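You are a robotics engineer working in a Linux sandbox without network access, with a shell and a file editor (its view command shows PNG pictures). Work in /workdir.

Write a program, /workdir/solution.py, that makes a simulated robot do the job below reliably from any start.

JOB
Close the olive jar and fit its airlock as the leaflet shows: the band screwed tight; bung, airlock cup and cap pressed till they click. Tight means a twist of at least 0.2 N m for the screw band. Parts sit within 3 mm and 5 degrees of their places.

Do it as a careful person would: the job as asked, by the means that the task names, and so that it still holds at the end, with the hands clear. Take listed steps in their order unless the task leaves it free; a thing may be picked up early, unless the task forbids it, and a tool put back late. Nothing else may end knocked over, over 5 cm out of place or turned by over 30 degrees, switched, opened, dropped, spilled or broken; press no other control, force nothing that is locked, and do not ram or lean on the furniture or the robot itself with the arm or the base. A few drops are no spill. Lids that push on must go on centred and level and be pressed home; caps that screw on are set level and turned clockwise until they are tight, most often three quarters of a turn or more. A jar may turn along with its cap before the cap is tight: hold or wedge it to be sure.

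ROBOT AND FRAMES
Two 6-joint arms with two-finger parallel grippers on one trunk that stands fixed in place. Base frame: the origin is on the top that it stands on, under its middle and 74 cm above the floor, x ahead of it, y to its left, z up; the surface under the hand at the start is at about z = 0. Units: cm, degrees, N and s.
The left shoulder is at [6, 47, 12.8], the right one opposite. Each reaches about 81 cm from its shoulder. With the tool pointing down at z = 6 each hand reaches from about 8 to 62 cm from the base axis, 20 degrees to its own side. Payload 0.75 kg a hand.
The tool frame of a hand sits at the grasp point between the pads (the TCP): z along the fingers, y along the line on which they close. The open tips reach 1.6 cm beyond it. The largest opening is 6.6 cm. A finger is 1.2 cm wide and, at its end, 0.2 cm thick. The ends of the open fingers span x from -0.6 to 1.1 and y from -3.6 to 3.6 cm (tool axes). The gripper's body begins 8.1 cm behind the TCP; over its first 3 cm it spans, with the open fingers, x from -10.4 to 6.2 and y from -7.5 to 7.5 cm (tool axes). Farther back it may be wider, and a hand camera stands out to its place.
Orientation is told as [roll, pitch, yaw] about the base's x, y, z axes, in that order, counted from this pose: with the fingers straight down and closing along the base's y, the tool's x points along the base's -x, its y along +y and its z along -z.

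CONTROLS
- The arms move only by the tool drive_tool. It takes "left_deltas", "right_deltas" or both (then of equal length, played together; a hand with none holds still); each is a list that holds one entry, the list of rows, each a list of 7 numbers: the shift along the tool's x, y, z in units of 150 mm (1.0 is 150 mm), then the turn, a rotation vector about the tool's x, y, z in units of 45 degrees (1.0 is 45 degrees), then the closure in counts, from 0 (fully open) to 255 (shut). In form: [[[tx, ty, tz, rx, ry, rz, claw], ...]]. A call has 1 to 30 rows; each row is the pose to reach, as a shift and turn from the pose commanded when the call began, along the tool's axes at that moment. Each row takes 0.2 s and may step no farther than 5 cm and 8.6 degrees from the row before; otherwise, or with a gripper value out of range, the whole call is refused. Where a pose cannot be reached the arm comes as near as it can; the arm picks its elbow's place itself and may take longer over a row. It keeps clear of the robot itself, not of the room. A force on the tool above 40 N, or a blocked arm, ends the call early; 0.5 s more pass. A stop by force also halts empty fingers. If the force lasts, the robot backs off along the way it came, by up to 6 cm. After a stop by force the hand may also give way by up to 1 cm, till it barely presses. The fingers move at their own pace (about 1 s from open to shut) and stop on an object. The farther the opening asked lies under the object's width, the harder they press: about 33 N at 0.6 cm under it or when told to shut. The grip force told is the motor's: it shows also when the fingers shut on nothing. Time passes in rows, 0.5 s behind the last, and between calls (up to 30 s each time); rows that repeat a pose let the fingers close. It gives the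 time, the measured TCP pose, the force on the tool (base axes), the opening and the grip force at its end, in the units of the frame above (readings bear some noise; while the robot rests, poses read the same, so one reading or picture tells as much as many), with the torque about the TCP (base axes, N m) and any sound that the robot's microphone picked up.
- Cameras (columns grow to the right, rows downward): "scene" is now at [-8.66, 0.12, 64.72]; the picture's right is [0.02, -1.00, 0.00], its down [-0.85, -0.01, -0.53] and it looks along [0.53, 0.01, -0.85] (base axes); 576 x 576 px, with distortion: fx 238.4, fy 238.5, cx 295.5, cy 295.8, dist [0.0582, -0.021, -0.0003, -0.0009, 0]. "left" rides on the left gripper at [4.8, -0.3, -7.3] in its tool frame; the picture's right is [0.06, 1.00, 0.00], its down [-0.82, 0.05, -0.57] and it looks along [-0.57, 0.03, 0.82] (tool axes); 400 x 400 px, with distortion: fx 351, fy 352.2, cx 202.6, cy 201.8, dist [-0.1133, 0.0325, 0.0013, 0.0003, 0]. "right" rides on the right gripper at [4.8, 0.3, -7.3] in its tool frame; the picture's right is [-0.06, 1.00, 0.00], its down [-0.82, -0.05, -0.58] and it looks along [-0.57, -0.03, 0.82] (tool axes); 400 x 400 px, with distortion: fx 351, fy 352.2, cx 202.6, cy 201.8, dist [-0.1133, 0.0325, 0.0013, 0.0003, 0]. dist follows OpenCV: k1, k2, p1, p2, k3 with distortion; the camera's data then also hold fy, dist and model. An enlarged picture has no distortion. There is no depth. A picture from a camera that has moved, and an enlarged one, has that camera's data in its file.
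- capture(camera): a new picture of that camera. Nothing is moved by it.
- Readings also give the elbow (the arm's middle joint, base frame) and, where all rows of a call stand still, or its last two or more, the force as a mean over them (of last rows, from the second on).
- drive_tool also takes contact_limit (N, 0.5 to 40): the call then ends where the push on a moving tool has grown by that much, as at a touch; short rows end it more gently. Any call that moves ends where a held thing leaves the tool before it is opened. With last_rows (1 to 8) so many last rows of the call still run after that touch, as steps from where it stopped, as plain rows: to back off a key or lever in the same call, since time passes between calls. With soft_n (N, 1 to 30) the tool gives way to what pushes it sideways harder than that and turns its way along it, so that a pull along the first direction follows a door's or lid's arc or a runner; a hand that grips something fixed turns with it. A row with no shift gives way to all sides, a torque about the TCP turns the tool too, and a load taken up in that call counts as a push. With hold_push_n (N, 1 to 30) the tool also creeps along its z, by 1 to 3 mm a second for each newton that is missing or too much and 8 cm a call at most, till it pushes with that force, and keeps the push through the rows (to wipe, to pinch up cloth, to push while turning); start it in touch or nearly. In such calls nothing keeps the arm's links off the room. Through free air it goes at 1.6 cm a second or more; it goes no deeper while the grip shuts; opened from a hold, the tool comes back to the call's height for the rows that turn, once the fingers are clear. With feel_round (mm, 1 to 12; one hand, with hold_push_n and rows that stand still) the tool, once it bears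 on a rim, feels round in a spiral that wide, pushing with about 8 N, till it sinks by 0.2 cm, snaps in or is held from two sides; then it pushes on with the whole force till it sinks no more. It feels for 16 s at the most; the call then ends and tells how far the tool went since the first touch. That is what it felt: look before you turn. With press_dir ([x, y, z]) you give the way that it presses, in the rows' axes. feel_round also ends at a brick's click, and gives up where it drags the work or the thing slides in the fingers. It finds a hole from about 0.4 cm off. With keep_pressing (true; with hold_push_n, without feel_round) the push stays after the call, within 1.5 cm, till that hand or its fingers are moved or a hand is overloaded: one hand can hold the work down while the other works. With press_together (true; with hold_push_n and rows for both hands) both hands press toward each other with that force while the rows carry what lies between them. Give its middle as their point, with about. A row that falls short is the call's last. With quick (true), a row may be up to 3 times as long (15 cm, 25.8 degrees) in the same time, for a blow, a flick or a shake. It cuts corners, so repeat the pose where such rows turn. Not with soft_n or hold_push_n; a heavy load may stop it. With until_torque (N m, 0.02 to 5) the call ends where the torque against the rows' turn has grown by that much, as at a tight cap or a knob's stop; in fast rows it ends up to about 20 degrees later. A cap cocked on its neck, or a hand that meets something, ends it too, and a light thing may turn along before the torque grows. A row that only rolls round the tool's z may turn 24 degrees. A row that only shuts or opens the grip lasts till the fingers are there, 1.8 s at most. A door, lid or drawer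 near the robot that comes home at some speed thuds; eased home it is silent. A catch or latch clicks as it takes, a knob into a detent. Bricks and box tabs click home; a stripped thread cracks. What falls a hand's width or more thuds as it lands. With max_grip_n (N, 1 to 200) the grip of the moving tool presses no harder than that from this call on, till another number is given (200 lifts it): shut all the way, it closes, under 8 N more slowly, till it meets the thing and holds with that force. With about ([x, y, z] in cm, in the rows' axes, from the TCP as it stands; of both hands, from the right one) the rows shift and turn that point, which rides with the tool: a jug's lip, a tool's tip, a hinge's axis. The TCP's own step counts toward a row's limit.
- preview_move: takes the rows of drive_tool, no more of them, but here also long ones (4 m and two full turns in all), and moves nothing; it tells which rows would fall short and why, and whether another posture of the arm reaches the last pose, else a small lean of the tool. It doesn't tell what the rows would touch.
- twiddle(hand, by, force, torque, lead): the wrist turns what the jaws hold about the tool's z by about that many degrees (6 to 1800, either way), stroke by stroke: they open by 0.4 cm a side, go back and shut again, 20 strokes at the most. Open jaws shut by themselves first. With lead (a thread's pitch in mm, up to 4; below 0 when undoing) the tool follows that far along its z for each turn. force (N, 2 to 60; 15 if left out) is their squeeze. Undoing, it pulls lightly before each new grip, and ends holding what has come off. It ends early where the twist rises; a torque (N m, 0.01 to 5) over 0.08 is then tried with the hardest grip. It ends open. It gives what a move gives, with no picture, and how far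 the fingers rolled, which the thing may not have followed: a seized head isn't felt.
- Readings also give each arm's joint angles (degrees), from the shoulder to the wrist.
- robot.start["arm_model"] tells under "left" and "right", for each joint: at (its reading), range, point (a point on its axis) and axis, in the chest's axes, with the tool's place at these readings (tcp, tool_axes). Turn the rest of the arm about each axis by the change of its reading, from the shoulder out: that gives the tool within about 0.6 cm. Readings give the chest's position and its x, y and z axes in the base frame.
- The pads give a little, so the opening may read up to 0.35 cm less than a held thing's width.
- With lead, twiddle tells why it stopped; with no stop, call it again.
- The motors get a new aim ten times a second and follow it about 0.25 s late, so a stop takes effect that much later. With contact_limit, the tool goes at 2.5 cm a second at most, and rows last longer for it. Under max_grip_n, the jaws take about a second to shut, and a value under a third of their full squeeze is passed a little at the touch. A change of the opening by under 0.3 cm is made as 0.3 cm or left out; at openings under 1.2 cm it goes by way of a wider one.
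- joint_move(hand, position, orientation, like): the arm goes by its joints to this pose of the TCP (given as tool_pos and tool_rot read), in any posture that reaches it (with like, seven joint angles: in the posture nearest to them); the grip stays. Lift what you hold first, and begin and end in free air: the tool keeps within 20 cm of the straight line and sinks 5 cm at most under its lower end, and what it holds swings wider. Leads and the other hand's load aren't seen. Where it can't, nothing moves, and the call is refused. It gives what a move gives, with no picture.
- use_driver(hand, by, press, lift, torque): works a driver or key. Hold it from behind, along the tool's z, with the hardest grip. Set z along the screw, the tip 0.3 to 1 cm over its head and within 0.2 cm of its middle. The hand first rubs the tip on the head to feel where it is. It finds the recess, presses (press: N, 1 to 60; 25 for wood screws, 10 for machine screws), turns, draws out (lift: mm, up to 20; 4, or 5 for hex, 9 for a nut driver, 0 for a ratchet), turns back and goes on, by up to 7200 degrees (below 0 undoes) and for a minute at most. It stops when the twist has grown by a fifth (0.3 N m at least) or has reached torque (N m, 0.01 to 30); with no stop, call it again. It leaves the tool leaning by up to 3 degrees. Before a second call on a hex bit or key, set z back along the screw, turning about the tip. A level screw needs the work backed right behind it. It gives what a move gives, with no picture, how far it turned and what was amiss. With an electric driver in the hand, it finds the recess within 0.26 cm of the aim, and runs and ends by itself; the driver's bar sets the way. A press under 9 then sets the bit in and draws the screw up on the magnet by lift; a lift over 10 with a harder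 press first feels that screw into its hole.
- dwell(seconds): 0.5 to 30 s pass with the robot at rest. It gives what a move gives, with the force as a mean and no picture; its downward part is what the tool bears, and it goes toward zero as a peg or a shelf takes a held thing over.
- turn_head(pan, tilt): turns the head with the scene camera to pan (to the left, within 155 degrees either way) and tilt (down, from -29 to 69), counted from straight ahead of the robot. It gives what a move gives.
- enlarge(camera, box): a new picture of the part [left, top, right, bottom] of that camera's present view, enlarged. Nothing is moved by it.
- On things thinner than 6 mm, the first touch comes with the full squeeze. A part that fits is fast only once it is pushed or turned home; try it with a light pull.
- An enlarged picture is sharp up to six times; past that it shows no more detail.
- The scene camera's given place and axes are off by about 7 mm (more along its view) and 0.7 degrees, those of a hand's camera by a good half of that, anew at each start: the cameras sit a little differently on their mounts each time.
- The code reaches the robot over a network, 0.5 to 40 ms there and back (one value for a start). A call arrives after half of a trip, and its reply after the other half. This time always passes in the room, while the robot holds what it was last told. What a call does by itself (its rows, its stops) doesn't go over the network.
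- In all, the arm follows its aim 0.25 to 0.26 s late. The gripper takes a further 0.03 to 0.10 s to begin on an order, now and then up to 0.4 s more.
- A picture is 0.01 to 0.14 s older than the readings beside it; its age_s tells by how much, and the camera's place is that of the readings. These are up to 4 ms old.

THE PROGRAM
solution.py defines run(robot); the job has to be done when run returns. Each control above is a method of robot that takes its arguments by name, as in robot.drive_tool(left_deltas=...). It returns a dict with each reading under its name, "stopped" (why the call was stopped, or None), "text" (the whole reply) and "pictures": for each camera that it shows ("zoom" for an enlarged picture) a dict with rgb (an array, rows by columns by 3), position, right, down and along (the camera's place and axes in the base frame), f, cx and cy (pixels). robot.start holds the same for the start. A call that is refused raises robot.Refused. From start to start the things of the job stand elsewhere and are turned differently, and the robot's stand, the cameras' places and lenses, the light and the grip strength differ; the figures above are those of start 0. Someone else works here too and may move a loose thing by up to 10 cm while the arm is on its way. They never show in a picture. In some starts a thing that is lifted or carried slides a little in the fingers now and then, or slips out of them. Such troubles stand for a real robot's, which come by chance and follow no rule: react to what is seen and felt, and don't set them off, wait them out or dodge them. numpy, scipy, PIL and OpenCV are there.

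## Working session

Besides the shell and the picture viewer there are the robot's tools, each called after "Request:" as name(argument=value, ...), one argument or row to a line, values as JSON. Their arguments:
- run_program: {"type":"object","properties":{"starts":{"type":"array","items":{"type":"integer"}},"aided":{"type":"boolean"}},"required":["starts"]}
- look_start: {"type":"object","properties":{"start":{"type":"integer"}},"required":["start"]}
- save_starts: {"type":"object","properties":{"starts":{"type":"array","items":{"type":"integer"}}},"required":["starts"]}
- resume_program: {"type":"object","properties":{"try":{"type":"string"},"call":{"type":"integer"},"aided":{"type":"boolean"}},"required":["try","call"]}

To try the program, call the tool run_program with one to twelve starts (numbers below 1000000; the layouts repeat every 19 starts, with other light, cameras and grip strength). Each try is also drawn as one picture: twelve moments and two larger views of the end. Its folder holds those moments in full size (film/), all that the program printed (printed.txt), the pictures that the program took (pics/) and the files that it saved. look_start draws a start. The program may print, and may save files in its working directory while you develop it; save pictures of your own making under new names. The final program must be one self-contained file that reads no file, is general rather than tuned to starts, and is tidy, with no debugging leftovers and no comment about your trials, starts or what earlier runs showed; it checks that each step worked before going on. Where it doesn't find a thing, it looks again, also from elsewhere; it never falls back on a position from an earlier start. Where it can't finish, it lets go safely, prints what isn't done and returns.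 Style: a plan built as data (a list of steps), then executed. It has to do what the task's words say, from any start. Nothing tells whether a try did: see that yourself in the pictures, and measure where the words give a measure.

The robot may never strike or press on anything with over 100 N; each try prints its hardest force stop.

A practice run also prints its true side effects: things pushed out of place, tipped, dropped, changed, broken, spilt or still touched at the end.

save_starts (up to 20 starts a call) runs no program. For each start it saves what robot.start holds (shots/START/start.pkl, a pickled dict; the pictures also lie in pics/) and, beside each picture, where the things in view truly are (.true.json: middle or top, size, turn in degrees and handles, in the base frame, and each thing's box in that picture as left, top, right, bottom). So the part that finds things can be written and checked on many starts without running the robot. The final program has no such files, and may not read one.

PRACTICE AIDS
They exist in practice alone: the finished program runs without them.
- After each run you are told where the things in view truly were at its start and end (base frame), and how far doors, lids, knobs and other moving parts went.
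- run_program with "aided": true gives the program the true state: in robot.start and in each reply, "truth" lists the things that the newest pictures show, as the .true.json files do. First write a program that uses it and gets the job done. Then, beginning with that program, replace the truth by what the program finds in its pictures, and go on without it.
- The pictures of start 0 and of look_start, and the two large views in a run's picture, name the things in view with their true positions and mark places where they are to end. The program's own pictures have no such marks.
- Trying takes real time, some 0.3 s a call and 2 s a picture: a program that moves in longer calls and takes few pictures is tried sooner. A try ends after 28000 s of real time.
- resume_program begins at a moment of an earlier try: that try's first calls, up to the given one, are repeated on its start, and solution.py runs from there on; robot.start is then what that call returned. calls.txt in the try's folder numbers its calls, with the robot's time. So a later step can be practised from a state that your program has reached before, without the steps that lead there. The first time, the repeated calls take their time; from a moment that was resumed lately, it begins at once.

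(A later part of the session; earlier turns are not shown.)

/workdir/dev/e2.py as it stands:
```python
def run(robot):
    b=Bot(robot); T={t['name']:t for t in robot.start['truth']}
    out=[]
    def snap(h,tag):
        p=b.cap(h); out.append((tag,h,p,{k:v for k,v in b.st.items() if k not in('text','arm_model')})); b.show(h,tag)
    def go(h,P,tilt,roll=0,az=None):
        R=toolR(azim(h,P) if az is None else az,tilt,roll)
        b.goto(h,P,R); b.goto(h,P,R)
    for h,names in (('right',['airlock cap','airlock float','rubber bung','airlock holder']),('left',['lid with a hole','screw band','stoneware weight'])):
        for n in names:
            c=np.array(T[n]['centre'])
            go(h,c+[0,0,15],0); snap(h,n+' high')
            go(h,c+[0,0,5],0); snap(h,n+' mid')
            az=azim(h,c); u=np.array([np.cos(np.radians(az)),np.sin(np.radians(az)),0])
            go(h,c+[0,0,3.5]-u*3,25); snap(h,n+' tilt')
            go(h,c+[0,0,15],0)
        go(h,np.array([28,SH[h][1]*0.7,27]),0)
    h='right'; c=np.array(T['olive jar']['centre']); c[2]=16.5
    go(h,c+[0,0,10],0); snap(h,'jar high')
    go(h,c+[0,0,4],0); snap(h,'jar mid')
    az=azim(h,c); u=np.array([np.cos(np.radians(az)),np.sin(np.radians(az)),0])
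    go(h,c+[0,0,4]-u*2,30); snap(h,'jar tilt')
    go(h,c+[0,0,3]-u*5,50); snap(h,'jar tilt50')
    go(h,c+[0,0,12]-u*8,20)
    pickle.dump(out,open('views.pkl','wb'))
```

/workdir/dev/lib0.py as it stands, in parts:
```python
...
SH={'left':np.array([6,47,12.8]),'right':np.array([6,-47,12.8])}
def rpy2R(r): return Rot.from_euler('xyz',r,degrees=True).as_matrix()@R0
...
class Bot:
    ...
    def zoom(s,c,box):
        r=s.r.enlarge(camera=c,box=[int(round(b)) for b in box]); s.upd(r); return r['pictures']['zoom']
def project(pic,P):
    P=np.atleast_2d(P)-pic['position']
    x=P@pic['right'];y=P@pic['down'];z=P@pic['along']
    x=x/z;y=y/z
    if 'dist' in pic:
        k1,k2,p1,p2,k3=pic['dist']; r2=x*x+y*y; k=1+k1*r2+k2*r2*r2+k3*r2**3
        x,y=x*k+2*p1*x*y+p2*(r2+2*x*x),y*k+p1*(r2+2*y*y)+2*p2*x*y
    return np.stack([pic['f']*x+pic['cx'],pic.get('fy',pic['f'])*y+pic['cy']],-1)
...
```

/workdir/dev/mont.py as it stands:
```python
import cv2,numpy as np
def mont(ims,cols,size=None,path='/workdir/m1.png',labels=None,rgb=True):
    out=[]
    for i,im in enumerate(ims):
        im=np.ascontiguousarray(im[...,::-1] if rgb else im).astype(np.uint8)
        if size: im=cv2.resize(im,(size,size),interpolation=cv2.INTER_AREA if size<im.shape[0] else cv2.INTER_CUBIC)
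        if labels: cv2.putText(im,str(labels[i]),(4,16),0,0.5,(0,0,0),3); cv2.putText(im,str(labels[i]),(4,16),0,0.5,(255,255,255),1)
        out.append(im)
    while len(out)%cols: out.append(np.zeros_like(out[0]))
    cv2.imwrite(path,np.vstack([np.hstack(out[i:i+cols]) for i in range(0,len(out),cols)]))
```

```bash
cd /workdir/dev; python3 -c "import matplotlib; print(matplotlib.__version__)"; cat > t3.py <<'EOF'
exec(open('lib0.py').read())
from mont import *
import collections
cols={'weight':(0,0,255),'seal':(255,120,0),'lid':(150,150,150),'float':(220,220,0),'band':(120,80,0),'bung':(255,0,0),'cup':(0,200,255),'cap':(0,160,0),'holder':(255,0,255),'jar':(60,90,60),'wood':(0,0,0)}
A=np.full((2,700,700,3),255,np.uint8); S=collections.defaultdict(list); tiles=[]
for s in range(39):
    st=pickle.load(open(f'../shots/{s}/start.pkl','rb')); p=st['pictures']['scene']; im=p['rgb'].astype(float)+4
    T=json.load(open(f'../shots/{s}/pics/000_scene.true.json'))['things']
    if s in(0,19,38): print(s,[(t['name'][-6:],t['centre'][:2],t['yaw']) for t in T][:4], st['left_tool_pos'])
    g=np.array([[x,y,0] for x in range(10,50,2) for y in range(-30,30,2)]); uv=np.int32(project(p,g)).clip(0,575)
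    wood=np.median(im[uv[:,1],uv[:,0]],0)
    def feat(c): return np.array([np.log(c[0]/c[1]),np.log(c[2]/c[1]),np.log(c.max())])
    S['wood'].append(feat(wood))
    for t in T:
        k=[k for k in cols if k in t['name']]
        if not k: continue
        k=k[0]; x0,y0,x1,y1=t['box']; w=im[max(y0-1,0):y1+1,max(x0-1,0):x1+1].reshape(-1,3)
        if k in('holder','jar'): c=np.median(w,0)
        else:
            f=np.log(w[:,[0,2]]/w[:,[1]])-feat(wood)[:2]; d=np.linalg.norm(f,axis=1); c=np.median(w[d>=np.percentile(d,80)],0)
        F=feat(c); S[k].append(F-feat(wood))
        for i,G in enumerate((F,F-feat(wood))):
            cv2.circle(A[i],(int(300+G[0]*220),int(250-G[1]*220)),3,cols[k],-1)
    F=feat(wood); cv2.circle(A[0],(int(300+F[0]*220),int(250-F[1]*220)),3,(0,0,0),-1)
for k,v in S.items(): print(k.ljust(7),np.percentile(v,[5,50,95],axis=0).T.round(2).tolist())
mont(list(A),2)
EOF
python3 t3.py
```

```text
0 [('ve jar', [35.8, -1.9], -153.0), ('weight', [14.0, -5.2], -83.0), ('r seal', [15.7, 34.1], 129.0), ('a hole', [29.0, 13.6], -144.0)] [28.01, 7.64, 27.35]
19 [('ve jar', [35.8, -1.9], -153.0), ('weight', [14.0, -5.2], -83.0), ('r seal', [15.7, 34.1], 129.0), ('a hole', [28.9, 13.7], -144.0)] [28.12, 7.21, 27.34]
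38 [('ve jar', [35.8, -1.9], -153.0), ('weight', [14.0, -5.2], -83.0), ('r seal', [15.7, 34.1], 129.0), ('a hole', [29.0, 13.6], -144.0)] [28.16, 7.11, 29.57]
wood    [[0.11, 0.18, 0.24], [-0.42, -0.38, -0.33], [5.18, 5.29, 5.44]]
jar     [[-0.1, -0.07, -0.04], [0.02, 0.04, 0.06], [-0.6, -0.34, -0.27]]
weight  [[-0.45, -0.42, -0.33], [0.7, 0.76, 0.79], [-0.82, -0.51, -0.39]]
seal    [[0.44, 0.5, 0.55], [-0.55, -0.48, -0.4], [-0.15, 0.0, 0.08]]
lid     [[-0.15, -0.13, -0.12], [0.26, 0.28, 0.31], [-0.11, 0.0, 0.13]]
float   [[-0.02, 0.01, 0.04], [-1.06, -0.96, -0.86], [-0.01, 0.1, 0.15]]
band    [[0.1, 0.18, 0.22], [-0.97, -0.77, -0.45], [-0.68, -0.55, -0.46]]
bung    [[0.95, 1.04, 1.11], [-0.22, -0.01, 0.09], [-0.51, -0.34, -0.19]]
cup     [[-0.22, -0.21, -0.19], [0.33, 0.35, 0.37], [-0.15, -0.07, 0.09]]
cap     [[-1.02, -0.97, -0.87], [-0.47, -0.44, -0.41], [-0.57, -0.28, -0.19]]
holder  [[0.08, 0.09, 0.11], [-0.08, -0.06, -0.05], [-0.19, -0.1, -0.04]]Traceback (most recent call last):
  File "<string>", line 1, in <module>
    import matplotlib; print(matplotlib.__version__)
    ^^^^^^^^^^^^^^^^^
ModuleNotFoundError: No module named 'matplotlib'
```

View /workdir/m1.png

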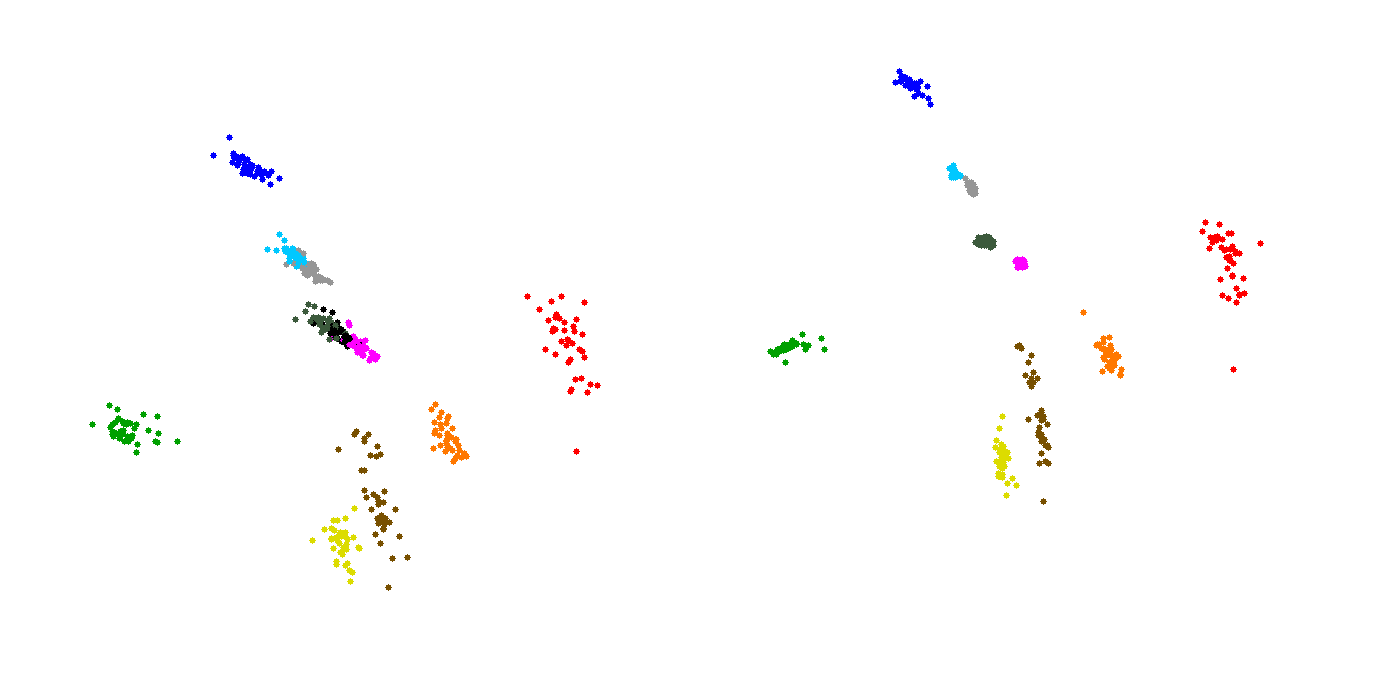

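```bash
cd /workdir/dev; cat > t4.py <<'EOF'
exec(open('lib0.py').read())
import glob
from scipy.optimize import least_squares
d='../runs/005_start8/pics/'
fs=sorted(glob.glob(d+'*zoom.json')); print(fs)
Z=[{k:np.array(v) for k,v in json.load(open(f)).items()} for f in fs]
print(Z[0])
v=pickle.load(open('../runs/004_start8/views.pkl','rb'))
# camera in tool frame from several pictures
for h in SH:
    o=[];A=[]
    for tag,hh,p,st in v:
        if hh!=h: continue
        P=np.array(st[h+'_tool_pos']);R=rpy2R(st[h+'_tool_rot'])
        o.append(R.T@(p['position']-P)); A.append(R.T@np.c_[p['right'],p['down'],p['along']])
    print(h,np.mean(o,0).round(3).tolist(),np.std(o,0).round(3).tolist(),np.mean(A,0).T.round(4).tolist())
    if h=='right': o_,A_=np.mean(o,0),np.mean(A,0)
def pr(z,P,dc):
    c=(np.array(P)-o_-dc)@A_; return np.array([z['f']*c[0]/c[2]+z['cx'],z['f']*c[1]/c[2]+z['cy']])
obs=[(0,(.6,-3.3,1.6),(283,159)),(0,(-.6,-3.3,1.6),(307,250)),(1,(.6,3.3,1.6),(178,119)),(1,(-.6,3.3,1.6),(161,215))]
r=least_squares(lambda x:np.concatenate([pr(Z[i],P,x)-u for i,P,u in obs]),np.zeros(3)); print(r.x,r.fun)
def back(i,u,y):
    z=Z[i]; d=A_@np.array([(u[0]-z['cx'])/z['f'],(u[1]-z['cy'])/z['f'],1]); c=o_+r.x; return c+d*(y-c[1])/d[1]
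for i,y,us in((0,-3.3,[(283,159),(307,250),(263,398),(0,317),(225,313)]),(1,3.3,[(178,119),(161,215),(240,398),(399,212),(252,271)])):
    for u in us: print(i,u,back(i,u,y))
print(back(0,(268,159),-3.5),back(1,(192,118),3.5))
for y in (3.8,4,4.3,4.6): print(y,back(0,(0,245),-y),back(1,(399,160),y))
EOF
python3 t4.py
```

```text
['../runs/005_start8/pics/003_zoom.json', '../runs/005_start8/pics/004_zoom.json']
{'position': array([ 32.7 , -15.37,  29.26]), 'right': array([-0.72,  0.69, -0.  ]), 'down': array([0.57, 0.59, 0.58]), 'along': array([ 0.4 ,  0.41, -0.82]), 'f': array(1000.4), 'cx': array(607.8), 'cy': array(370.5), 'age_s': array(0.12)}
left [4.783, -0.293, -7.293] [0.012, 0.015, 0.013] [[0.0598, 0.9982, 0.0004], [-0.8162, 0.0491, -0.5757], [-0.5747, 0.0341, 0.8177]]
right [4.789, 0.293, -7.318] [0.012, 0.011, 0.015] [[-0.0599, 0.9982, 0.0003], [-0.817, -0.0489, -0.5745], [-0.5734, -0.0347, 0.8185]]
[-0.59 -0.24 -0.17] [-0.56 -8.97  4.15  9.94 -1.11 -9.69 -2.26 10.08]
0 (283, 159) [ 0.53 -3.3   1.55]
0 (307, 250) [-0.46 -3.3   1.56]
0 (263, 398) [-0.88 -3.3  -0.41]
0 (0, 317) [ 1.61 -3.3  -3.03]
0 (225, 313) [ 0.12 -3.3  -0.59]
1 (178, 119) [0.53 3.3  1.53]
1 (161, 215) [-0.48  3.3   1.58]
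1 (240, 398) [-0.92  3.3  -0.88]
1 (399, 212) [ 1.42  3.3  -2.23]
1 (252, 271) [ 0.11  3.3  -0.59]
[ 0.48 -3.5   1.7 ] [0.46 3.5  1.72]
3.8 [ 1.56 -3.8  -2.09] [ 1.29  3.8  -1.24]
4 [ 1.42 -4.   -1.81] [ 1.13  4.   -0.91]
4.3 [ 1.22 -4.3  -1.39] [ 0.9   4.3  -0.41]
4.6 [ 1.01 -4.6  -0.96] [0.67 4.6  0.09]
```

```bash
mkdir -p /workdir/src; cd /workdir/src; cat > a_head.py <<'EOF'
"""Close the olive jar and fit its airlock, in the order of the leaflet.

Every part is a surface of revolution.  Its pose is found by fitting the edges of its model to a
picture.  The hand's camera sees the held part and its seat at once, so the errors of the arm's
readings drop out of the alignment.  Units: cm, degrees, N.
"""
from dataclasses import dataclass, field, replace

import cv2
import numpy as np
from scipy.ndimage import map_coordinates
from scipy.spatial.transform import Rotation

UP = np.array([0.0, 0.0, 1.0])


# ---------------------------------------------------------------- geometry

def unit(v):
    v = np.asarray(v, float)
    return v / np.maximum(np.linalg.norm(v, axis=-1, keepdims=True), 1e-12)


def turn(vector):
    """Rotation matrix of a rotation vector in degrees."""
    return Rotation.from_rotvec(np.radians(vector)).as_matrix()


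def turn_vector(matrix):
    return np.degrees(Rotation.from_matrix(matrix).as_rotvec())


def swing(a, b):
    """Smallest rotation vector that takes direction a to direction b."""
    normal = np.cross(a, b)
    return unit(normal) * np.degrees(np.arctan2(np.linalg.norm(normal), np.dot(a, b)))


def angle(a, b):
    return float(np.linalg.norm(swing(a, b)))


def heading(degrees):
    return np.array([np.cos(np.radians(degrees)), np.sin(np.radians(degrees)), 0.0])


def bearing(v):
    return float(np.degrees(np.arctan2(v[1], v[0])))


def flat(v):
    return np.asarray(v, float) * (1, 1, 0)


def wrap(degrees):
    return (np.asarray(degrees) + 180.0) % 360.0 - 180.0


def ramp(x, low, high):
    return np.clip((x - low) / (high - low), 0.0, 1.0)

EOF
cat > b_parts.py <<'EOF'

# ---------------------------------------------------------------- the parts

@dataclass(frozen=True)
class Shape:
    """Closed (radius, height) profile, counter-clockwise, and log colour ratios against the table."""
    profile: tuple
    tint: tuple

    @property
    def radius(self):
        return max(r for r, _ in self.profile)

    @property
    def height(self):
        return max(z for _, z in self.profile)


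SHAPES = {
    "jar": Shape(((2.25, 15.0), (2.55, 15.0), (2.55, 16.5), (2.25, 16.5)), (-0.13, 0.28)),
    "weight": Shape(((0, 0), (2.1, 0), (2.1, 0.9), (0.72, 0.9), (0.72, 1.9), (0.9, 1.9), (0.9, 2.6), (0, 2.6)), (-0.45, 0.8)),
    "seal": Shape(((1.9, 0), (2.15, 0), (2.15, 0.55), (2.6, 0.55), (2.6, 0.8), (1.9, 0.8)), (0.6, -0.6)),
    "lid": Shape(((0.95, 0), (1.8, 0), (1.8, 0.5), (2.6, 0.5), (2.6, 0.75), (1.25, 0.75), (1.25, 2.2), (0.95, 2.2)), (-0.13, 0.28)),
    "band": Shape(((2.75, 0), (3.0, 0), (3.0, 1.8), (2.2, 1.8), (2.2, 1.6), (2.75, 1.6)), (0.18, -0.85)),
    "bung": Shape(((0.45, 0), (0.9, 0), (0.9, 1.0), (1.4, 1.0), (1.4, 2.6), (0.45, 2.6)), (1.1, 0.0)),
    "cup": Shape(((0, 0), (0.42, 0), (0.42, 1.8), (1.8, 1.8), (1.8, 7.0), (1.62, 7.0), (1.62, 2.0), (0, 2.0)), (-0.21, 0.35)),
    "float": Shape(((0, 0), (1.1, 0), (1.1, 3.4), (0, 3.4)), (0.01, -1.0)),
    "cap": Shape(((1.85, 0), (2.1, 0), (2.1, 1.2), (0, 1.2), (0, 1.0), (1.85, 1.0)), (-1.0, -0.45)),
}

EOF
cat > c_vision.py <<'EOF'

# ---------------------------------------------------------------- vision

class View:
    """A picture with its camera; white is the table's log colour ratios as this camera sees them."""

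    def __init__(self, picture, white=(0.18, -0.38), shift=0.0):
        self.rgb = np.asarray(picture["rgb"])
        self.eye = np.array(picture["position"], float) + shift
        u, _, v = np.linalg.svd(np.column_stack([picture[k] for k in ("right", "down", "along")]))
        self.axes = u @ v
        self.focal = np.array([picture["f"], picture.get("fy", picture["f"])], float)
        self.centre = np.array([picture["cx"], picture["cy"]], float)
        self.lens = np.array(picture.get("dist", np.zeros(5)), float)
        self.size = np.array(self.rgb.shape[1::-1])
        self.white = np.array(white)
        self.fingers = []

    def project(self, points):
        local = (np.asarray(points, float) - self.eye) @ self.axes
        xy = local[..., :2] / np.maximum(local[..., 2:], 0.1)
        x, y = xy[..., 0], xy[..., 1]
        k1, k2, p1, p2, _ = self.lens
        r2 = np.minimum(x * x + y * y, 3.0)
        gain = 1 + k1 * r2 + k2 * r2 * r2
        bent = np.stack([x * gain + 2 * p1 * x * y + p2 * (r2 + 2 * x * x),
                         y * gain + 2 * p2 * x * y + p1 * (r2 + 2 * y * y)], -1)
        return bent * self.focal + self.centre

    def rays(self, pixels):
        xy = (np.asarray(pixels, float).reshape(-1, 1, 2) - self.centre) / self.focal
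        xy = cv2.undistortPoints(xy, np.eye(3), self.lens).reshape(-1, 2)
        return unit(np.column_stack([xy, np.ones(len(xy))]) @ self.axes.T)

    def on_level(self, pixels, height):
        rays = self.rays(pixels)
        return self.eye + rays * ((height - self.eye[2]) / np.minimum(rays[:, 2:], -1e-3))

    def scale(self, point):
        """Pixels to the cm at a point."""
        return self.focal[0] / max((point - self.eye) @ self.axes[:, 2], 0.1)

    def inside(self, pixels, margin=0.0):
        return np.all((pixels >= margin) & (pixels <= self.size - 1 - margin), axis=-1)

    def logs(self, blur):
        return np.log(cv2.GaussianBlur(self.rgb.astype(np.float32), (0, 0), blur) + 6.0)

    def likeness(self, logs, tint):
        """How much each pixel looks like a tint (None: like the black fingers), from 0 to 1."""
        if tint is None:
            return 1.0 - ramp(logs.max(-1), 4.2, 4.7)
        chroma = logs[..., ::2] - logs[..., 1:2] - self.white
        strength = np.hypot(*tint)
        way = np.array(tint) / strength
        along, across = chroma @ way / strength, chroma @ (way[1], -way[0])
        width = 0.06 + 0.2 * strength * np.maximum(along, 1.0)
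        return (ramp(along, 0.25, 0.6) * (1 - ramp(along, 2.0, 2.6)) * np.exp(-(across / width) ** 4 / 2)
                * ramp(logs.max(-1), 3.3, 3.8))

    def behind_fingers(self, points):
        hidden = np.zeros(len(points), bool)
        for normal, offset, outline in self.fingers:
            pixels = self.project(points)
            covered = [cv2.pointPolygonTest(outline, (float(u), float(v)), True) > -4 for u, v in pixels]
            hidden |= np.array(covered, bool) & (points @ normal > offset)
        return hidden


@dataclass
class Edges:
    """Samples along a model's visible edges; side tells on which side of the picture's normal a tint lies."""
    points: np.ndarray
    tangents: np.ndarray
    tints: list
    side: np.ndarray

    def keep(self, mask):
        return Edges(self.points[mask], self.tangents[mask], self.tints, self.side[:, mask])

    def in_picture(self, view):
        pixels = view.project(self.points)
        along = unit(view.project(self.points + 0.01 * self.tangents) - pixels)
        return pixels, np.column_stack([along[:, 1], -along[:, 0]])


@dataclass
class Body:
    """Parts stacked on one axis, as (name, height of its foot), and where they stand."""
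    parts: tuple
    pos: np.ndarray
    axis: np.ndarray = field(default_factory=UP.copy)
    support: float = 0.0

    def at(self, height):
        return self.pos + height * self.axis

    @property
    def span(self):
        heights = [z + foot for name, foot in self.parts for _, z in SHAPES[name].profile]
        return min(heights), max(heights)

    @property
    def middle(self):
        return self.at(np.mean(self.span))

    @property
    def radius(self):
        return max(SHAPES[name].radius for name, _ in self.parts)

    def frame(self):
        return turn(swing(UP, self.axis)) if self.axis[2] > -0.999 else np.diag([1.0, -1.0, -1.0])

    def moved(self, shift=0.0, rotation=np.eye(3), about=None):
        about = self.middle if about is None else about
        return replace(self, pos=about + rotation @ (self.pos - about) + shift, axis=rotation @ self.axis)

    def hull(self):
        ring = np.array([heading(a) for a in range(0, 360, 30)]) @ self.frame().T * self.radius
        return np.vstack([ring + self.at(z) for z in self.span])

    def faces(self):
        """Rows of r, z, dr, dz and the part's number, one for each cone or ring of the surface."""
        rows = []
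        for number, (name, foot) in enumerate(self.parts):
            corners = np.array(SHAPES[name].profile, float) + (0, foot)
            steps = np.roll(corners, -1, 0) - corners
            rows += [(*c, *s, number) for c, s in zip(corners, steps) if c[0] + abs(s[0]) > 0]
        return np.array(rows)

    def cast(self, eye, rays):
        """Distance to the first hit of each ray, and the number of the part hit (-1: none)."""
        frame = self.frame()
        o, d = (eye - self.pos) @ frame, rays @ frame
        r, z, dr, dz, number = self.faces().T
        dx, dy, dh = d[:, :1], d[:, 1:2], d[:, 2:]
        level = np.abs(dz) < 1e-6
        slope = dr / np.where(level, 1.0, dz)
        r0, r1 = r + slope * (o[2] - z), slope * dh
        a, b, c = dx * dx + dy * dy - r1 * r1, o[0] * dx + o[1] * dy - r0 * r1, o[0] ** 2 + o[1] ** 2 - r0 * r0
        with np.errstate(all="ignore"):
            root = np.sqrt(b * b - a * c)
            t = np.where(level, (z - o[2]) / dh, np.array([(-b - root) / a, (-b + root) / a]))
            share = np.where(level, (np.hypot(o[0] + t * dx, o[1] + t * dy) - r) / dr, (o[2] + t * dh - z) / dz)
            t = np.where((share >= 0) & (share <= 1) & (t > 0), t, np.inf).min(0)
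        nearest = t.min(1)
        return nearest, np.where(np.isfinite(nearest), number[t.argmin(1)], -1)

    def edges(self, view, others=()):
        """Creases and contours that the view shows."""
        frame, scale = self.frame(), view.scale(self.middle)
        eye = (view.eye - self.pos) @ frame
        pitch = max(0.05 * self.radius, 1.5 / scale)
        points, tangents = [], []
        faces = self.faces()
        for r, z, dr, dz, _ in faces:
            if r > 0:
                a = np.linspace(0, 2 * np.pi, int(2 * np.pi * r / pitch) + 6, endpoint=False)
                points.append(np.column_stack([r * np.cos(a), r * np.sin(a), np.full(len(a), z)]))
                tangents.append(np.column_stack([-np.sin(a), np.cos(a), 0 * a]))
            cosine = (r + dr / dz * (eye[2] - z)) / max(np.hypot(*eye[:2]), 1e-6) if abs(dz) > 1e-6 else 2.0
            count = int(np.hypot(dr, dz) / pitch)
            if abs(cosine) < 1 and count:
                share = (np.arange(count)[:, None] + 0.5) / count
                for sign in (1, -1):
                    out = heading(bearing(eye) + sign * np.degrees(np.arccos(cosine)))
                    points.append((r + share * dr) * out + (z + share * dz) * UP)
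                    tangents.append(np.tile(unit(dr * out + dz * UP), (count, 1)))
        points, tangents = np.vstack(points) @ frame.T + self.pos, np.vstack(tangents) @ frame.T
        distance = np.linalg.norm(points - view.eye, axis=1)
        across = unit(np.cross(tangents, points - view.eye)) * 0.004
        seen = np.maximum(*(self.cast(view.eye, unit(points + s * across - view.eye))[0] for s in (1, -1)))
        keep = (seen > distance - 0.05) & view.inside(view.project(points), 3)
        points, tangents, across, distance = points[keep], tangents[keep], across[keep] * 15, distance[keep]
        keep = ~view.behind_fingers(points)
        for other in others:
            for s in (1, -1):
                keep &= other.cast(view.eye, unit(points + s * across - view.eye))[0] > distance
        edges = Edges(points[keep], tangents[keep], [SHAPES[name].tint for name, _ in self.parts],
                      np.zeros((len(self.parts), keep.sum())))
        if keep.any():
            pixels, normals = edges.in_picture(view)
            for s in (1, -1):
                hit = self.cast(view.eye, view.rays(pixels + s * normals * 0.05 * scale))[1]
                edges.side += s * (hit == np.arange(len(self.parts))[:, None])
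        return edges


@dataclass
class Fingers:
    """The outline of the two open finger ends, as a model to be fitted like a body."""
    pos: np.ndarray
    axes: np.ndarray
    opening: float
    support: float = 0.0
    radius: float = 1.5

    @property
    def middle(self):
        return self.pos + FINGER_TIP * self.axes[:, 2]

    def moved(self, shift=0.0, rotation=np.eye(3)):
        return replace(self, pos=self.pos + shift)

    def corner(self, side, x, outer, back):
        """A point on a finger's long edge, so far back from the tip."""
        y = self.opening / 2 + outer * (0.2 + 0.27 * back)
        return self.pos + self.axes @ (x * (0.5 + 0.21 * back), side * y, FINGER_TIP - back)

    def edges(self, view, others=()):
        points, tangents = [], []
        for side in (1, -1):
            chain = [self.corner(side, *c) for c in ((1, 1, 2), (1, 1, 0), (1, 0, 0), (-1, 0, 0), (-1, 0, 2.5))]
            for a, b in zip(chain, chain[1:]):
                count = int(np.linalg.norm(b - a) / 0.06)
                points.append(a + (b - a) * (np.arange(count)[:, None] + 0.5) / count)
                tangents.append(np.tile(side * unit(b - a), (count, 1)))
        edges = Edges(np.vstack(points), np.vstack(tangents), [None], np.ones((1, sum(map(len, points)))))
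        return edges.keep(view.inside(view.project(edges.points), 3))

    def shadows(self, view):
        """For each finger: the half space behind its inner face, and its outline in the view."""
        result = []
        for side in (1, -1):
            corners = [self.corner(side, x, outer, back) for x in (1, -1) for outer in (0, 1) for back in (0, 5)]
            normal = side * self.axes[:, 1]
            outline = cv2.convexHull(view.project(np.array(corners)).astype(np.float32))
            result.append((normal, self.pos @ normal + self.opening / 2 - 0.1, outline))
        return result


FINGER_TIP = 1.6


def search(view, model, reach, depth, others=()):
    """Slide the model across the view and along its ray to where tints and edges agree best."""
    shrink = min(1.0, 22.0 / (view.scale(model.middle) * min(model.radius, 2.0)))
    logs = cv2.resize(view.logs(0.5 / shrink), None, fx=shrink, fy=shrink, interpolation=cv2.INTER_LINEAR)
    span = int(reach * view.scale(model.middle) * shrink) + 2
    pad = span + 3

    def padded(image):
        return np.pad(image.astype(np.float32), pad)

    gx, gy = (cv2.Sobel(logs, cv2.CV_32F, *order, scale=0.25) for order in ((1, 0), (0, 1)))
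    ways = np.arange(8) * np.pi / 8
    slopes = [padded(np.tanh(np.linalg.norm(gx * np.cos(a) + gy * np.sin(a), axis=2) / 0.25)
                     - 0.7 * np.tanh(np.linalg.norm(gy * np.cos(a) - gx * np.sin(a), axis=2) / 0.25)) for a in ways]
    edges = model.edges(view, others)
    if len(edges.points) < 10:
        return model
    tints = [padded(view.likeness(logs, tint)) for tint in edges.tints]
    ray = model.middle - view.eye
    offsets = np.hypot(*np.mgrid[-span:span + 1, -span:span + 1]) / span
    best, found = -np.inf, model
    count = int(depth / np.linalg.norm(ray) / 0.03) + 1
    for farther in np.linspace(-depth, depth, 2 * count + 1):
        trial = replace(edges, points=edges.points + farther * unit(ray))
        pixels, normals = trial.in_picture(view)
        pixels = np.clip((pixels + 0.5) * shrink - 0.5, -1, np.array(logs.shape[1::-1])) + pad - span
        way = np.round(np.arctan2(normals[:, 1], normals[:, 0]) / np.pi * 8).astype(int) % 8
        score = np.zeros(offsets.shape, np.float32)

        def window(image, pixel):
            u, v = np.clip(np.round(pixel).astype(int), 0, np.array(image.shape[::-1]) - 2 * span - 1)
            return image[v:v + 2 * span + 1, u:u + 2 * span + 1]

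        for i, pixel in enumerate(pixels):
            score += 0.6 * window(slopes[way[i]], pixel)
            for tint, side in zip(tints, edges.side[:, i]):
                if side:
                    step = 1.5 * side * normals[i]
                    score += window(tint, pixel + step) - window(tint, pixel - step)
        score = score / len(pixels) - 0.04 * (offsets ** 2 + (farther / max(depth, 1e-6)) ** 2)
        v, u = np.unravel_index(score.argmax(), score.shape)
        if score[v, u] > best:
            best = score[v, u]
            pixel = view.project(model.middle) + np.array([u - span, v - span]) / shrink
            found = model.moved(view.eye + view.rays(pixel)[0] * (np.linalg.norm(ray) + farther) - model.middle)
    return found


def nearest_edges(view, logs, edges, width):
    """For each sample: the offset along its normal to the best edge, and how far to trust it."""
    pixels, normals = edges.in_picture(view)
    steps = np.arange(-2 * width - 2.5, 2 * width + 2.6, 0.5)
    grid = pixels[:, None] + steps[:, None] * normals[:, None]
    strip = np.stack([map_coordinates(logs[..., c], (grid[..., 1], grid[..., 0]), order=1, mode="nearest")
                      for c in range(3)], -1)
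    slope = np.linalg.norm(strip[:, 4:] - strip[:, :-4], axis=2)
    strength = slope / (slope + 0.15)
    for tint, side in zip(edges.tints, edges.side):
        like = view.likeness(strip, tint)
        like = np.pad(like, ((0, 0), (4, 4)), mode="edge")
        strength += 0.7 * np.maximum(side[:, None] * (like[:, 12:] - like[:, :-12]), 0) * ramp(slope, 0.03, 0.1)
    peak = np.zeros_like(slope, bool)
    peak[:, 1:-1] = (slope[:, 1:-1] >= slope[:, :-2]) & (slope[:, 1:-1] > slope[:, 2:])
    steps = steps[2:-2]
    merit = peak * strength * np.exp(-0.5 * (steps / width) ** 2)
    rows, best = np.arange(len(pixels)), np.clip(merit.argmax(1), 1, len(steps) - 2)
    before, here, after = (slope[rows, best + k] for k in (-1, 0, 1))
    offset = steps[best] + np.clip(0.25 * (before - after) / np.minimum(before - 2 * here + after, -1e-9), -0.5, 0.5)
    return offset, np.minimum(strength[rows, best], 1.0) * peak[rows, best] * ramp(here, 0.03, 0.08)


def refine(view, model, lean, others=(), spread=1.0):
    """Fit the model's place, and its axis within about lean degrees, to the picture's edges."""
    fine = np.clip(view.scale(model.middle) / 45.0, 0.7, 1.6)
    coarse = max(view.scale(model.middle) * min(model.radius, 2.0) / 14.0, 1.5 * fine)
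    prior = np.diag(np.r_[[spread ** -2] * 3, [max(lean, 1e-3) ** -2] * 3])
    total, logs = np.zeros(6), view.logs(0.8 * fine)
    for width in np.r_[np.geomspace(coarse, 1.2 * fine, 7), [1.2 * fine] * 2]:
        edges = model.edges(view, others)
        if len(edges.points) < 10:
            return replace(model, support=0.0)
        offset, trust = nearest_edges(view, logs, edges, width)
        pixels, normals = edges.in_picture(view)
        pull = np.column_stack([((view.project(edges.points + 0.01 * e) - pixels) * normals).sum(1) / 0.01
                                for e in np.eye(3)])
        jacobian = np.column_stack([pull, np.radians(np.cross(edges.points - model.middle, pull))])
        step = np.zeros(6)
        for _ in range(5):
            weight = trust / (1 + ((offset - jacobian @ step) / (0.6 * width)) ** 2) / (2 * fine) ** 2
            step = np.linalg.solve(jacobian.T * weight @ jacobian + prior, jacobian.T * weight @ offset - prior @ total)
        total += step
        model = model.moved(step[:3], turn(step[3:]))
    outline = np.abs(edges.side).max(0) > 0
    hits = ramp(trust, 0.2, 0.6) * (np.abs(offset) < 1.5 * fine)
    return replace(model, support=float(hits[outline].mean()) if outline.any() else 0.0)


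def fit(view, model, reach, depth, lean, others=()):
    return refine(view, search(view, model, reach, depth, others), lean, others)


def table_white(view):
    """Log colour ratios of the wooden top, which fills most of the bright part of the view."""
    logs = view.logs(1.5)[::4, ::4].reshape(-1, 3)
    grid = np.stack(np.meshgrid(*(np.arange(0, n, 4) for n in view.size)), -1).reshape(-1, 2)
    spots = view.on_level(grid, 0.0)
    top = (spots[:, 0] > 0) & (spots[:, 0] < 55) & (np.abs(spots[:, 1]) < 50) & (logs[:, 0] > 4.6)
    chroma = logs[:, ::2] - logs[:, 1:2]
    top &= chroma[:, 1] < -0.2
    return np.median(chroma[top], axis=0) if top.sum() > 200 else view.white

EOF
cat > /workdir/dev/env.py <<'EOF'
import glob,pickle,json,sys,time
for f in sorted(glob.glob('/workdir/src/[a-y]_*.py')): exec(compile(open(f).read(),f,'exec'),globals())
from mont import mont
np.set_printoptions(precision=2, suppress=True, linewidth=160)
def rpy2R(r): return Rotation.from_euler('xyz',r,degrees=True).as_matrix()@np.diag([-1.,1,-1])
def draw(view,models,im=None,k=1,others=()):
    im=view.rgb.copy() if im is None else im
    if k!=1: im=cv2.resize(im,None,fx=k,fy=k,interpolation=cv2.INTER_CUBIC)
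    for m in models:
        e=m.edges(view,[o for o in others if o is not m])
        for p,s in zip(view.project(e.points),np.abs(e.side).max(0) if len(e.points) else []):
            cv2.circle(im,tuple(np.int32(((p+.5)*k-.5)*16)),12,(0,255,255) if s else (255,0,255),-1,cv2.LINE_AA,4)
    return im
def crop(view,body,im,k=1,m=1.25):
    px=view.project(body.hull()); c=((px.min(0)+px.max(0))/2+.5)*k; s=int((px.max(0)-px.min(0)).max()*m*k)
    return cv2.getRectSubPix(im,(s,s),tuple(float(x) for x in c))
KEY={'olive jar':'jar','stoneware weight':'weight','rubber seal':'seal','lid with a hole':'lid','airlock float':'float','screw band':'band','rubber bung':'bung','airlock cup':'cup','airlock cap':'cap','airlock holder':'holder','leaflet':'leaflet'}
def truth(s): return {KEY[t['name']]:t for t in json.load(open(f'/workdir/shots/{s%19}/pics/000_scene.true.json'))['things']}
EOF
cd /workdir/dev; cat > t5.py <<'EOF'
from env import *
res={'left':[],'right':[]}; ims=[]; lab=[]
t0=time.time()
for s in range(39):
    st=pickle.load(open(f'../shots/{s}/start.pkl','rb'))
    for h in res:
        v=View(st['pictures'][h]); R=rpy2R(st[h+'_tool_rot']); F=Fingers(np.array(st[h+'_tool_pos']),R,st[h+'_grip_width'])
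        G=fit(v,F,1.2,1.0,0); res[h].append(np.r_[(G.pos-F.pos)@R,G.support])
        if G.support<0.8 or s<2: ims.append(draw(v,[G])); lab.append(f'{s} {h} {G.support:.2f}')
print(time.time()-t0)
for h in res: a=np.array(res[h]); print(h,a.mean(0),a.std(0),a.min(0),a.max(0))
print(res['right'][8],res['left'][8],len(ims))
mont(ims[:8],4,400,labels=lab)
EOF
python3 t5.py
```

```text
9.36999249458313
left [ 0.48 -0.04 -0.16  0.79] [0.38 0.22 0.47 0.12] [-0.34 -0.53 -1.19  0.52] [1.09 0.33 0.76 0.96]
right [ 0.5   0.06 -0.06  0.81] [0.32 0.23 0.44 0.11] [-0.15 -0.6  -0.95  0.51] [1.13 0.43 0.86 1.  ]
[0.64 0.23 0.07 1.  ] [-0.24 -0.23  0.6   0.85] 33
```

View /workdir/m1.png

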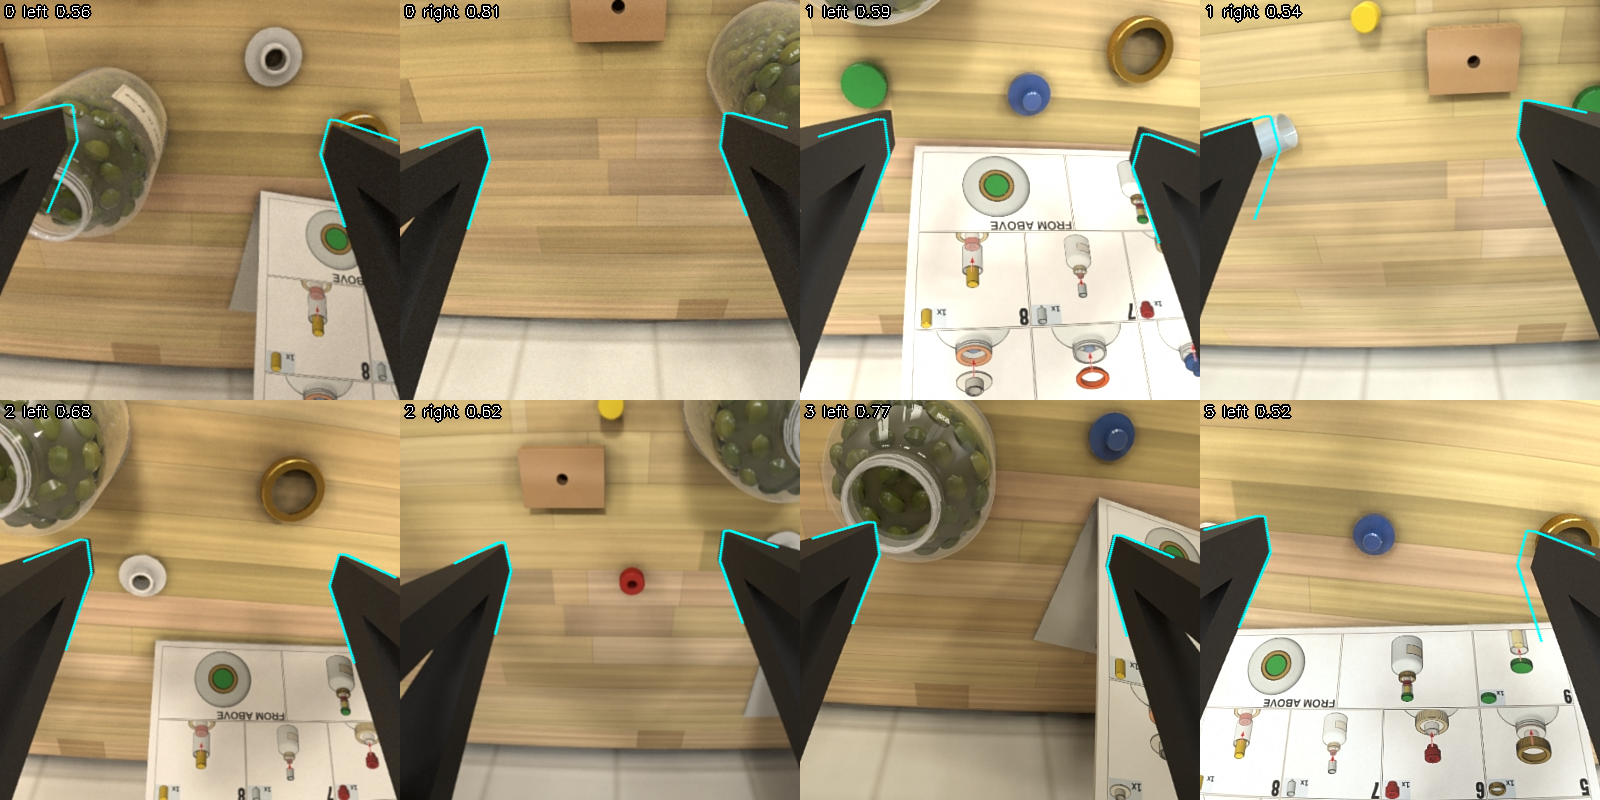

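```bash
cd /workdir/dev; cat > t5.py <<'EOF'
from env import *
res={'left':[],'right':[]}; ims=[]; lab=[]
t0=time.time()
for s in range(39):
    st=pickle.load(open(f'../shots/{s}/start.pkl','rb'))
    for h in res:
        v=View(st['pictures'][h]); R=rpy2R(st[h+'_tool_rot']); F=Fingers(np.array(st[h+'_tool_pos']),R,st[h+'_grip_width'])
        G=fit(v,F.moved(R@[.4,0,0]),1.5,2.5,0); res[h].append(np.r_[(G.pos-F.pos)@R,(G.pos-F.pos)@v.axes,G.support])
        if s<8: print(s,h,v.focal,v.centre,v.lens[:2],(v.eye-F.pos)@R,v.axes[:,2]@R,res[h][-1])
        if G.support<0.7: ims.append(draw(v,[G])); lab.append(f'{s} {h} {G.support:.2f}')
print(time.time()-t0)
for h in res: a=np.array(res[h]); print(h,a.mean(0),a.std(0),a.min(0),a.max(0),sep='\n')
print(len(ims))
mont(ims[:4],4,400,labels=lab)
EOF
python3 t5.py
```

```text
0 left [351.  352.2] [202.6 201.8] [-0.11  0.03] [ 4.76 -0.3  -7.3 ] [-0.57  0.03  0.82] [ 1.18 -0.24 -0.89 -0.17 -0.46 -1.41  0.92]
0 right [351.  352.2] [202.6 201.8] [-0.11  0.03] [ 4.81  0.28 -7.31] [-0.58 -0.03  0.82] [ 0.77  0.04 -0.03 -0.01 -0.61 -0.47  0.81]
1 left [351.  352.2] [202.6 201.8] [-0.11  0.03] [ 4.79 -0.28 -7.28] [-0.57  0.03  0.82] [ 0.92  0.25 -0.19  0.3  -0.63 -0.67  0.75]
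1 right [351.  352.2] [202.6 201.8] [-0.11  0.03] [ 4.77  0.26 -7.29] [-0.57 -0.03  0.82] [ 1.37 -0.34 -0.84 -0.42 -0.62 -1.46  0.9 ]
2 left [351.  352.2] [202.6 201.8] [-0.11  0.03] [ 4.78 -0.26 -7.3 ] [-0.57  0.03  0.82] [ 0.3   0.28 -0.69  0.3   0.16 -0.73  0.69]
2 right [351.  352.2] [202.6 201.8] [-0.11  0.03] [ 4.77  0.29 -7.31] [-0.57 -0.03  0.82] [-0.1   0.33  0.75  0.34 -0.36  0.66  0.64]
3 left [351.  352.2] [202.6 201.8] [-0.11  0.03] [ 4.78 -0.29 -7.32] [-0.57  0.03  0.82] [ 0.5  -0.26 -0.03 -0.23 -0.4  -0.32  0.77]
3 right [351.  352.2] [202.6 201.8] [-0.11  0.03] [ 4.76  0.24 -7.34] [-0.57 -0.03  0.82] [ 0.5  -0.27  0.28 -0.3  -0.56 -0.05  0.82]
4 left [351.  352.2] [202.6 201.8] [-0.11  0.03] [ 4.77 -0.28 -7.3 ] [-0.57  0.03  0.82] [ 0.36  0.29  0.76  0.32 -0.72  0.42  0.81]
4 right [351.  352.2] [202.6 201.8] [-0.11  0.03] [ 4.79  0.29 -7.32] [-0.57 -0.04  0.82] [ 0.78 -0.   -0.4  -0.05 -0.4  -0.78  0.93]
5 left [351.  352.2] [202.6 201.8] [-0.11  0.03] [ 4.76 -0.29 -7.3 ] [-0.57  0.03  0.82] [ 1.11 -0.07 -1.16 -0.   -0.24 -1.59  0.98]
5 right [351.  352.2] [202.6 201.8] [-0.11  0.03] [ 4.76  0.28 -7.33] [-0.57 -0.03  0.82] [ 1.04  0.11 -0.66  0.05 -0.48 -1.15  0.99]
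6 left [351.  352.2] [202.6 201.8] [-0.11  0.03] [ 4.77 -0.29 -7.3 ] [-0.57  0.03  0.82] [ 0.33 -0.    0.11  0.02 -0.33 -0.1   0.76]
6 right [351.  352.2] [202.6 201.8] [-0.11  0.03] [ 4.73  0.26 -7.24] [-0.58 -0.04  0.82] [-0.11  0.32  0.86  0.33 -0.42  0.76  0.76]
7 left [351.  352.2] [202.6 201.8] [-0.11  0.03] [ 4.77 -0.29 -7.31] [-0.57  0.03  0.82] [ 0.33  0.33 -0.92  0.34  0.28 -0.93  0.79]
7 right [351.  352.2] [202.6 201.8] [-0.11  0.03] [ 4.77  0.25 -7.32] [-0.57 -0.03  0.82] [ 0.71  0.29 -0.96  0.25 -0.05 -1.21  0.68]
14.813106298446655
left
[ 0.5  -0.04 -0.17 -0.01 -0.31 -0.43  0.82]
[0.39 0.22 0.5  0.22 0.28 0.58 0.09]
[-0.34 -0.53 -1.19 -0.47 -0.86 -1.59  0.61]
[1.18 0.33 0.76 0.34 0.28 0.78 0.98]
right
[ 0.51  0.05 -0.1   0.02 -0.36 -0.38  0.82]
[0.34 0.23 0.48 0.24 0.2  0.55 0.1 ]
[-0.15 -0.6  -1.2  -0.62 -0.73 -1.48  0.54]
[1.37 0.43 0.86 0.41 0.11 0.76 1.  ]
11
```

View /workdir/m1.png

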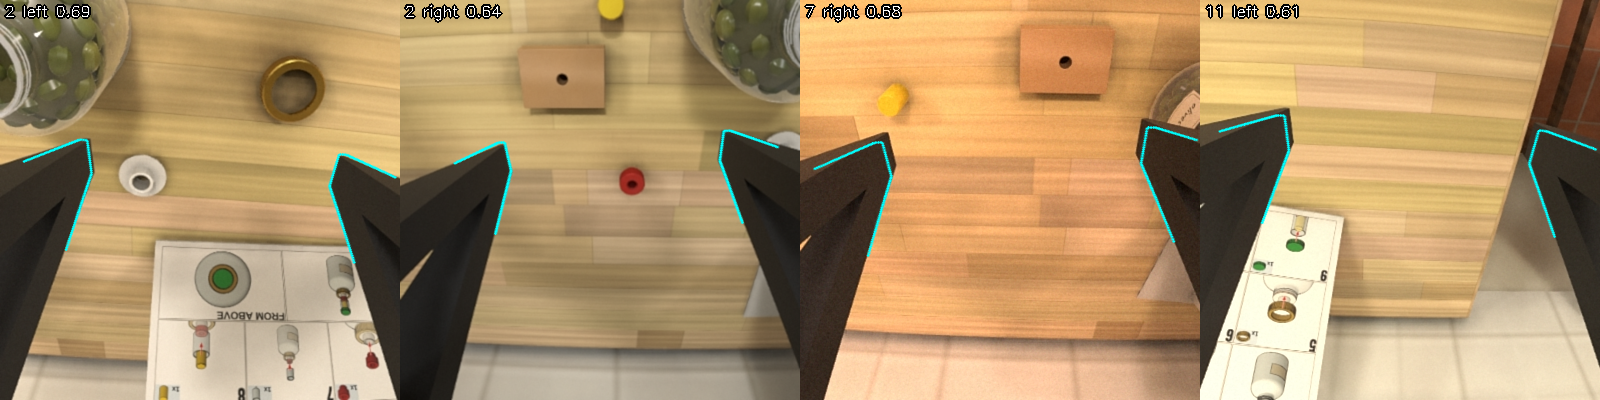

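```bash
cd /workdir/dev; sed -i 's/tangents.append(np.tile(side \* unit(b - a), (count, 1)))/tangents.append(np.tile(side * unit(a - b), (count, 1)))/' ../src/c_vision.py; python3 t5.py | tail -12
cat > t6.py <<'EOF'
from env import *
v=pickle.load(open('../runs/004_start8/views.pkl','rb')); T=truth(8)
ims=[];lab=[]
sh={'right':np.array([.64,.23,.07]),'left':np.array([-.24,-.23,.6])}
W={h:table_white(View([x for x in v if x[1]==h][0][2])) for h in sh}; print(W)
t0=time.time()
for tag,h,p,st in v:
    if 'holder' in tag or '50' in tag: continue
    k=[KEY[n] for n in KEY if n.split()[-1]==tag.split()[-2]][0]
    R=rpy2R(st[h+'_tool_rot']); V=View(p,W[h],-R@sh[h])
    V.fingers=Fingers(np.array(st[h+'_tool_pos']),R,6.6).shadows(V)
    B=Body(((k,0),),np.array(T[k]['centre'])*[1,1,0]); G=fit(V,B,2.5,2.0,3)
    print(tag.ljust(24),G.pos-B.pos,swing(UP,G.axis),round(G.support,2))
    ims.append(crop(V,G,draw(V,[G],k=4),4)); lab.append(tag)
print(time.time()-t0)
mont(ims,7,260,labels=lab)
EOF
python3 t6.py
```

```text
14.656398296356201
left
[ 0.54 -0.2  -1.09 -0.16  0.17 -1.21  0.48]
[0.7  0.48 1.01 0.48 0.61 1.06 0.17]
[-1.59 -1.27 -2.84 -1.27 -1.51 -2.7   0.07]
[1.69 1.37 1.71 1.41 1.39 1.59 0.74]
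right
[ 0.76  0.1  -1.32  0.05  0.14 -1.52  0.55]
[0.44 0.46 0.89 0.45 0.36 0.93 0.13]
[-0.5  -1.07 -2.77 -1.13 -0.5  -2.89  0.14]
[1.45 1.13 0.91 1.14 1.11 0.86 0.85]
73
{'right': array([ 0.18, -0.33], dtype=float32), 'left': array([ 0.17, -0.36], dtype=float32)}
airlock cap high         [ 2.04 -0.21 -0.25] [ 3.24 -4.22  0.  ] 0.94
airlock cap mid          [ 1.07  0.29 -0.41] [-1.53 -4.11  0.  ] 0.9
airlock cap tilt         [ 0.16  0.97 -0.34] [-0.95 -3.55  0.  ] 0.9
airlock float high       [ 1.7  -1.59 -0.31] [-2.45 -4.63  0.  ] 0.96
airlock float mid        [ 0.97 -0.52 -0.51] [-2.05 -3.67  0.  ] 0.92
airlock float tilt       [ 0.65  0.34 -0.25] [-2.65 -4.04  0.  ] 0.9
rubber bung high         [ 1.31 -1.48 -0.29] [-3.29 -3.57  0.  ] 0.98
rubber bung mid          [ 0.77 -0.43 -0.38] [-2.88 -4.06  0.  ] 0.96
rubber bung tilt         [ 0.59  0.81 -0.28] [-3.55 -4.56  0.  ] 0.73
lid with a hole high     [-0.32 -0.9  -0.19] [-0.9  0.   0. ] 1.0
lid with a hole mid      [-0.13 -0.64 -0.16] [-1.68  0.25  0.  ] 0.96
lid with a hole tilt     [-0.07 -0.67  0.14] [-0.86 -0.69  0.  ] 0.96
screw band high          [ 0.31 -0.7  -0.37] [ 2.47 -0.28  0.  ] 0.73
screw band mid           [ 0.21 -0.51 -0.37] [-2.32 -1.43  0.  ] 0.75
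screw band tilt          [ 0.25 -0.4   0.34] [-0.42 -0.85  0.  ] 0.68
stoneware weight high    [-0.45 -0.88 -0.4 ] [-1.45  0.44  0.  ] 0.8
stoneware weight mid     [-0.26 -0.68 -0.25] [-1.65  0.48  0.  ] 0.86
stoneware weight tilt    [-0.03 -0.86  0.15] [-2.67 -0.81  0.  ] 0.69
jar high                 [ 1.52 -0.73  0.1 ] [-2.75 -1.22  0.  ] 0.72
jar mid                  [ 1.11 -0.91  0.09] [-3.86 -1.26  0.  ] 0.62
jar tilt                 [ 1.49 -0.26  0.04] [-2.17 -3.7   0.  ] 0.64
4.869353771209717
```

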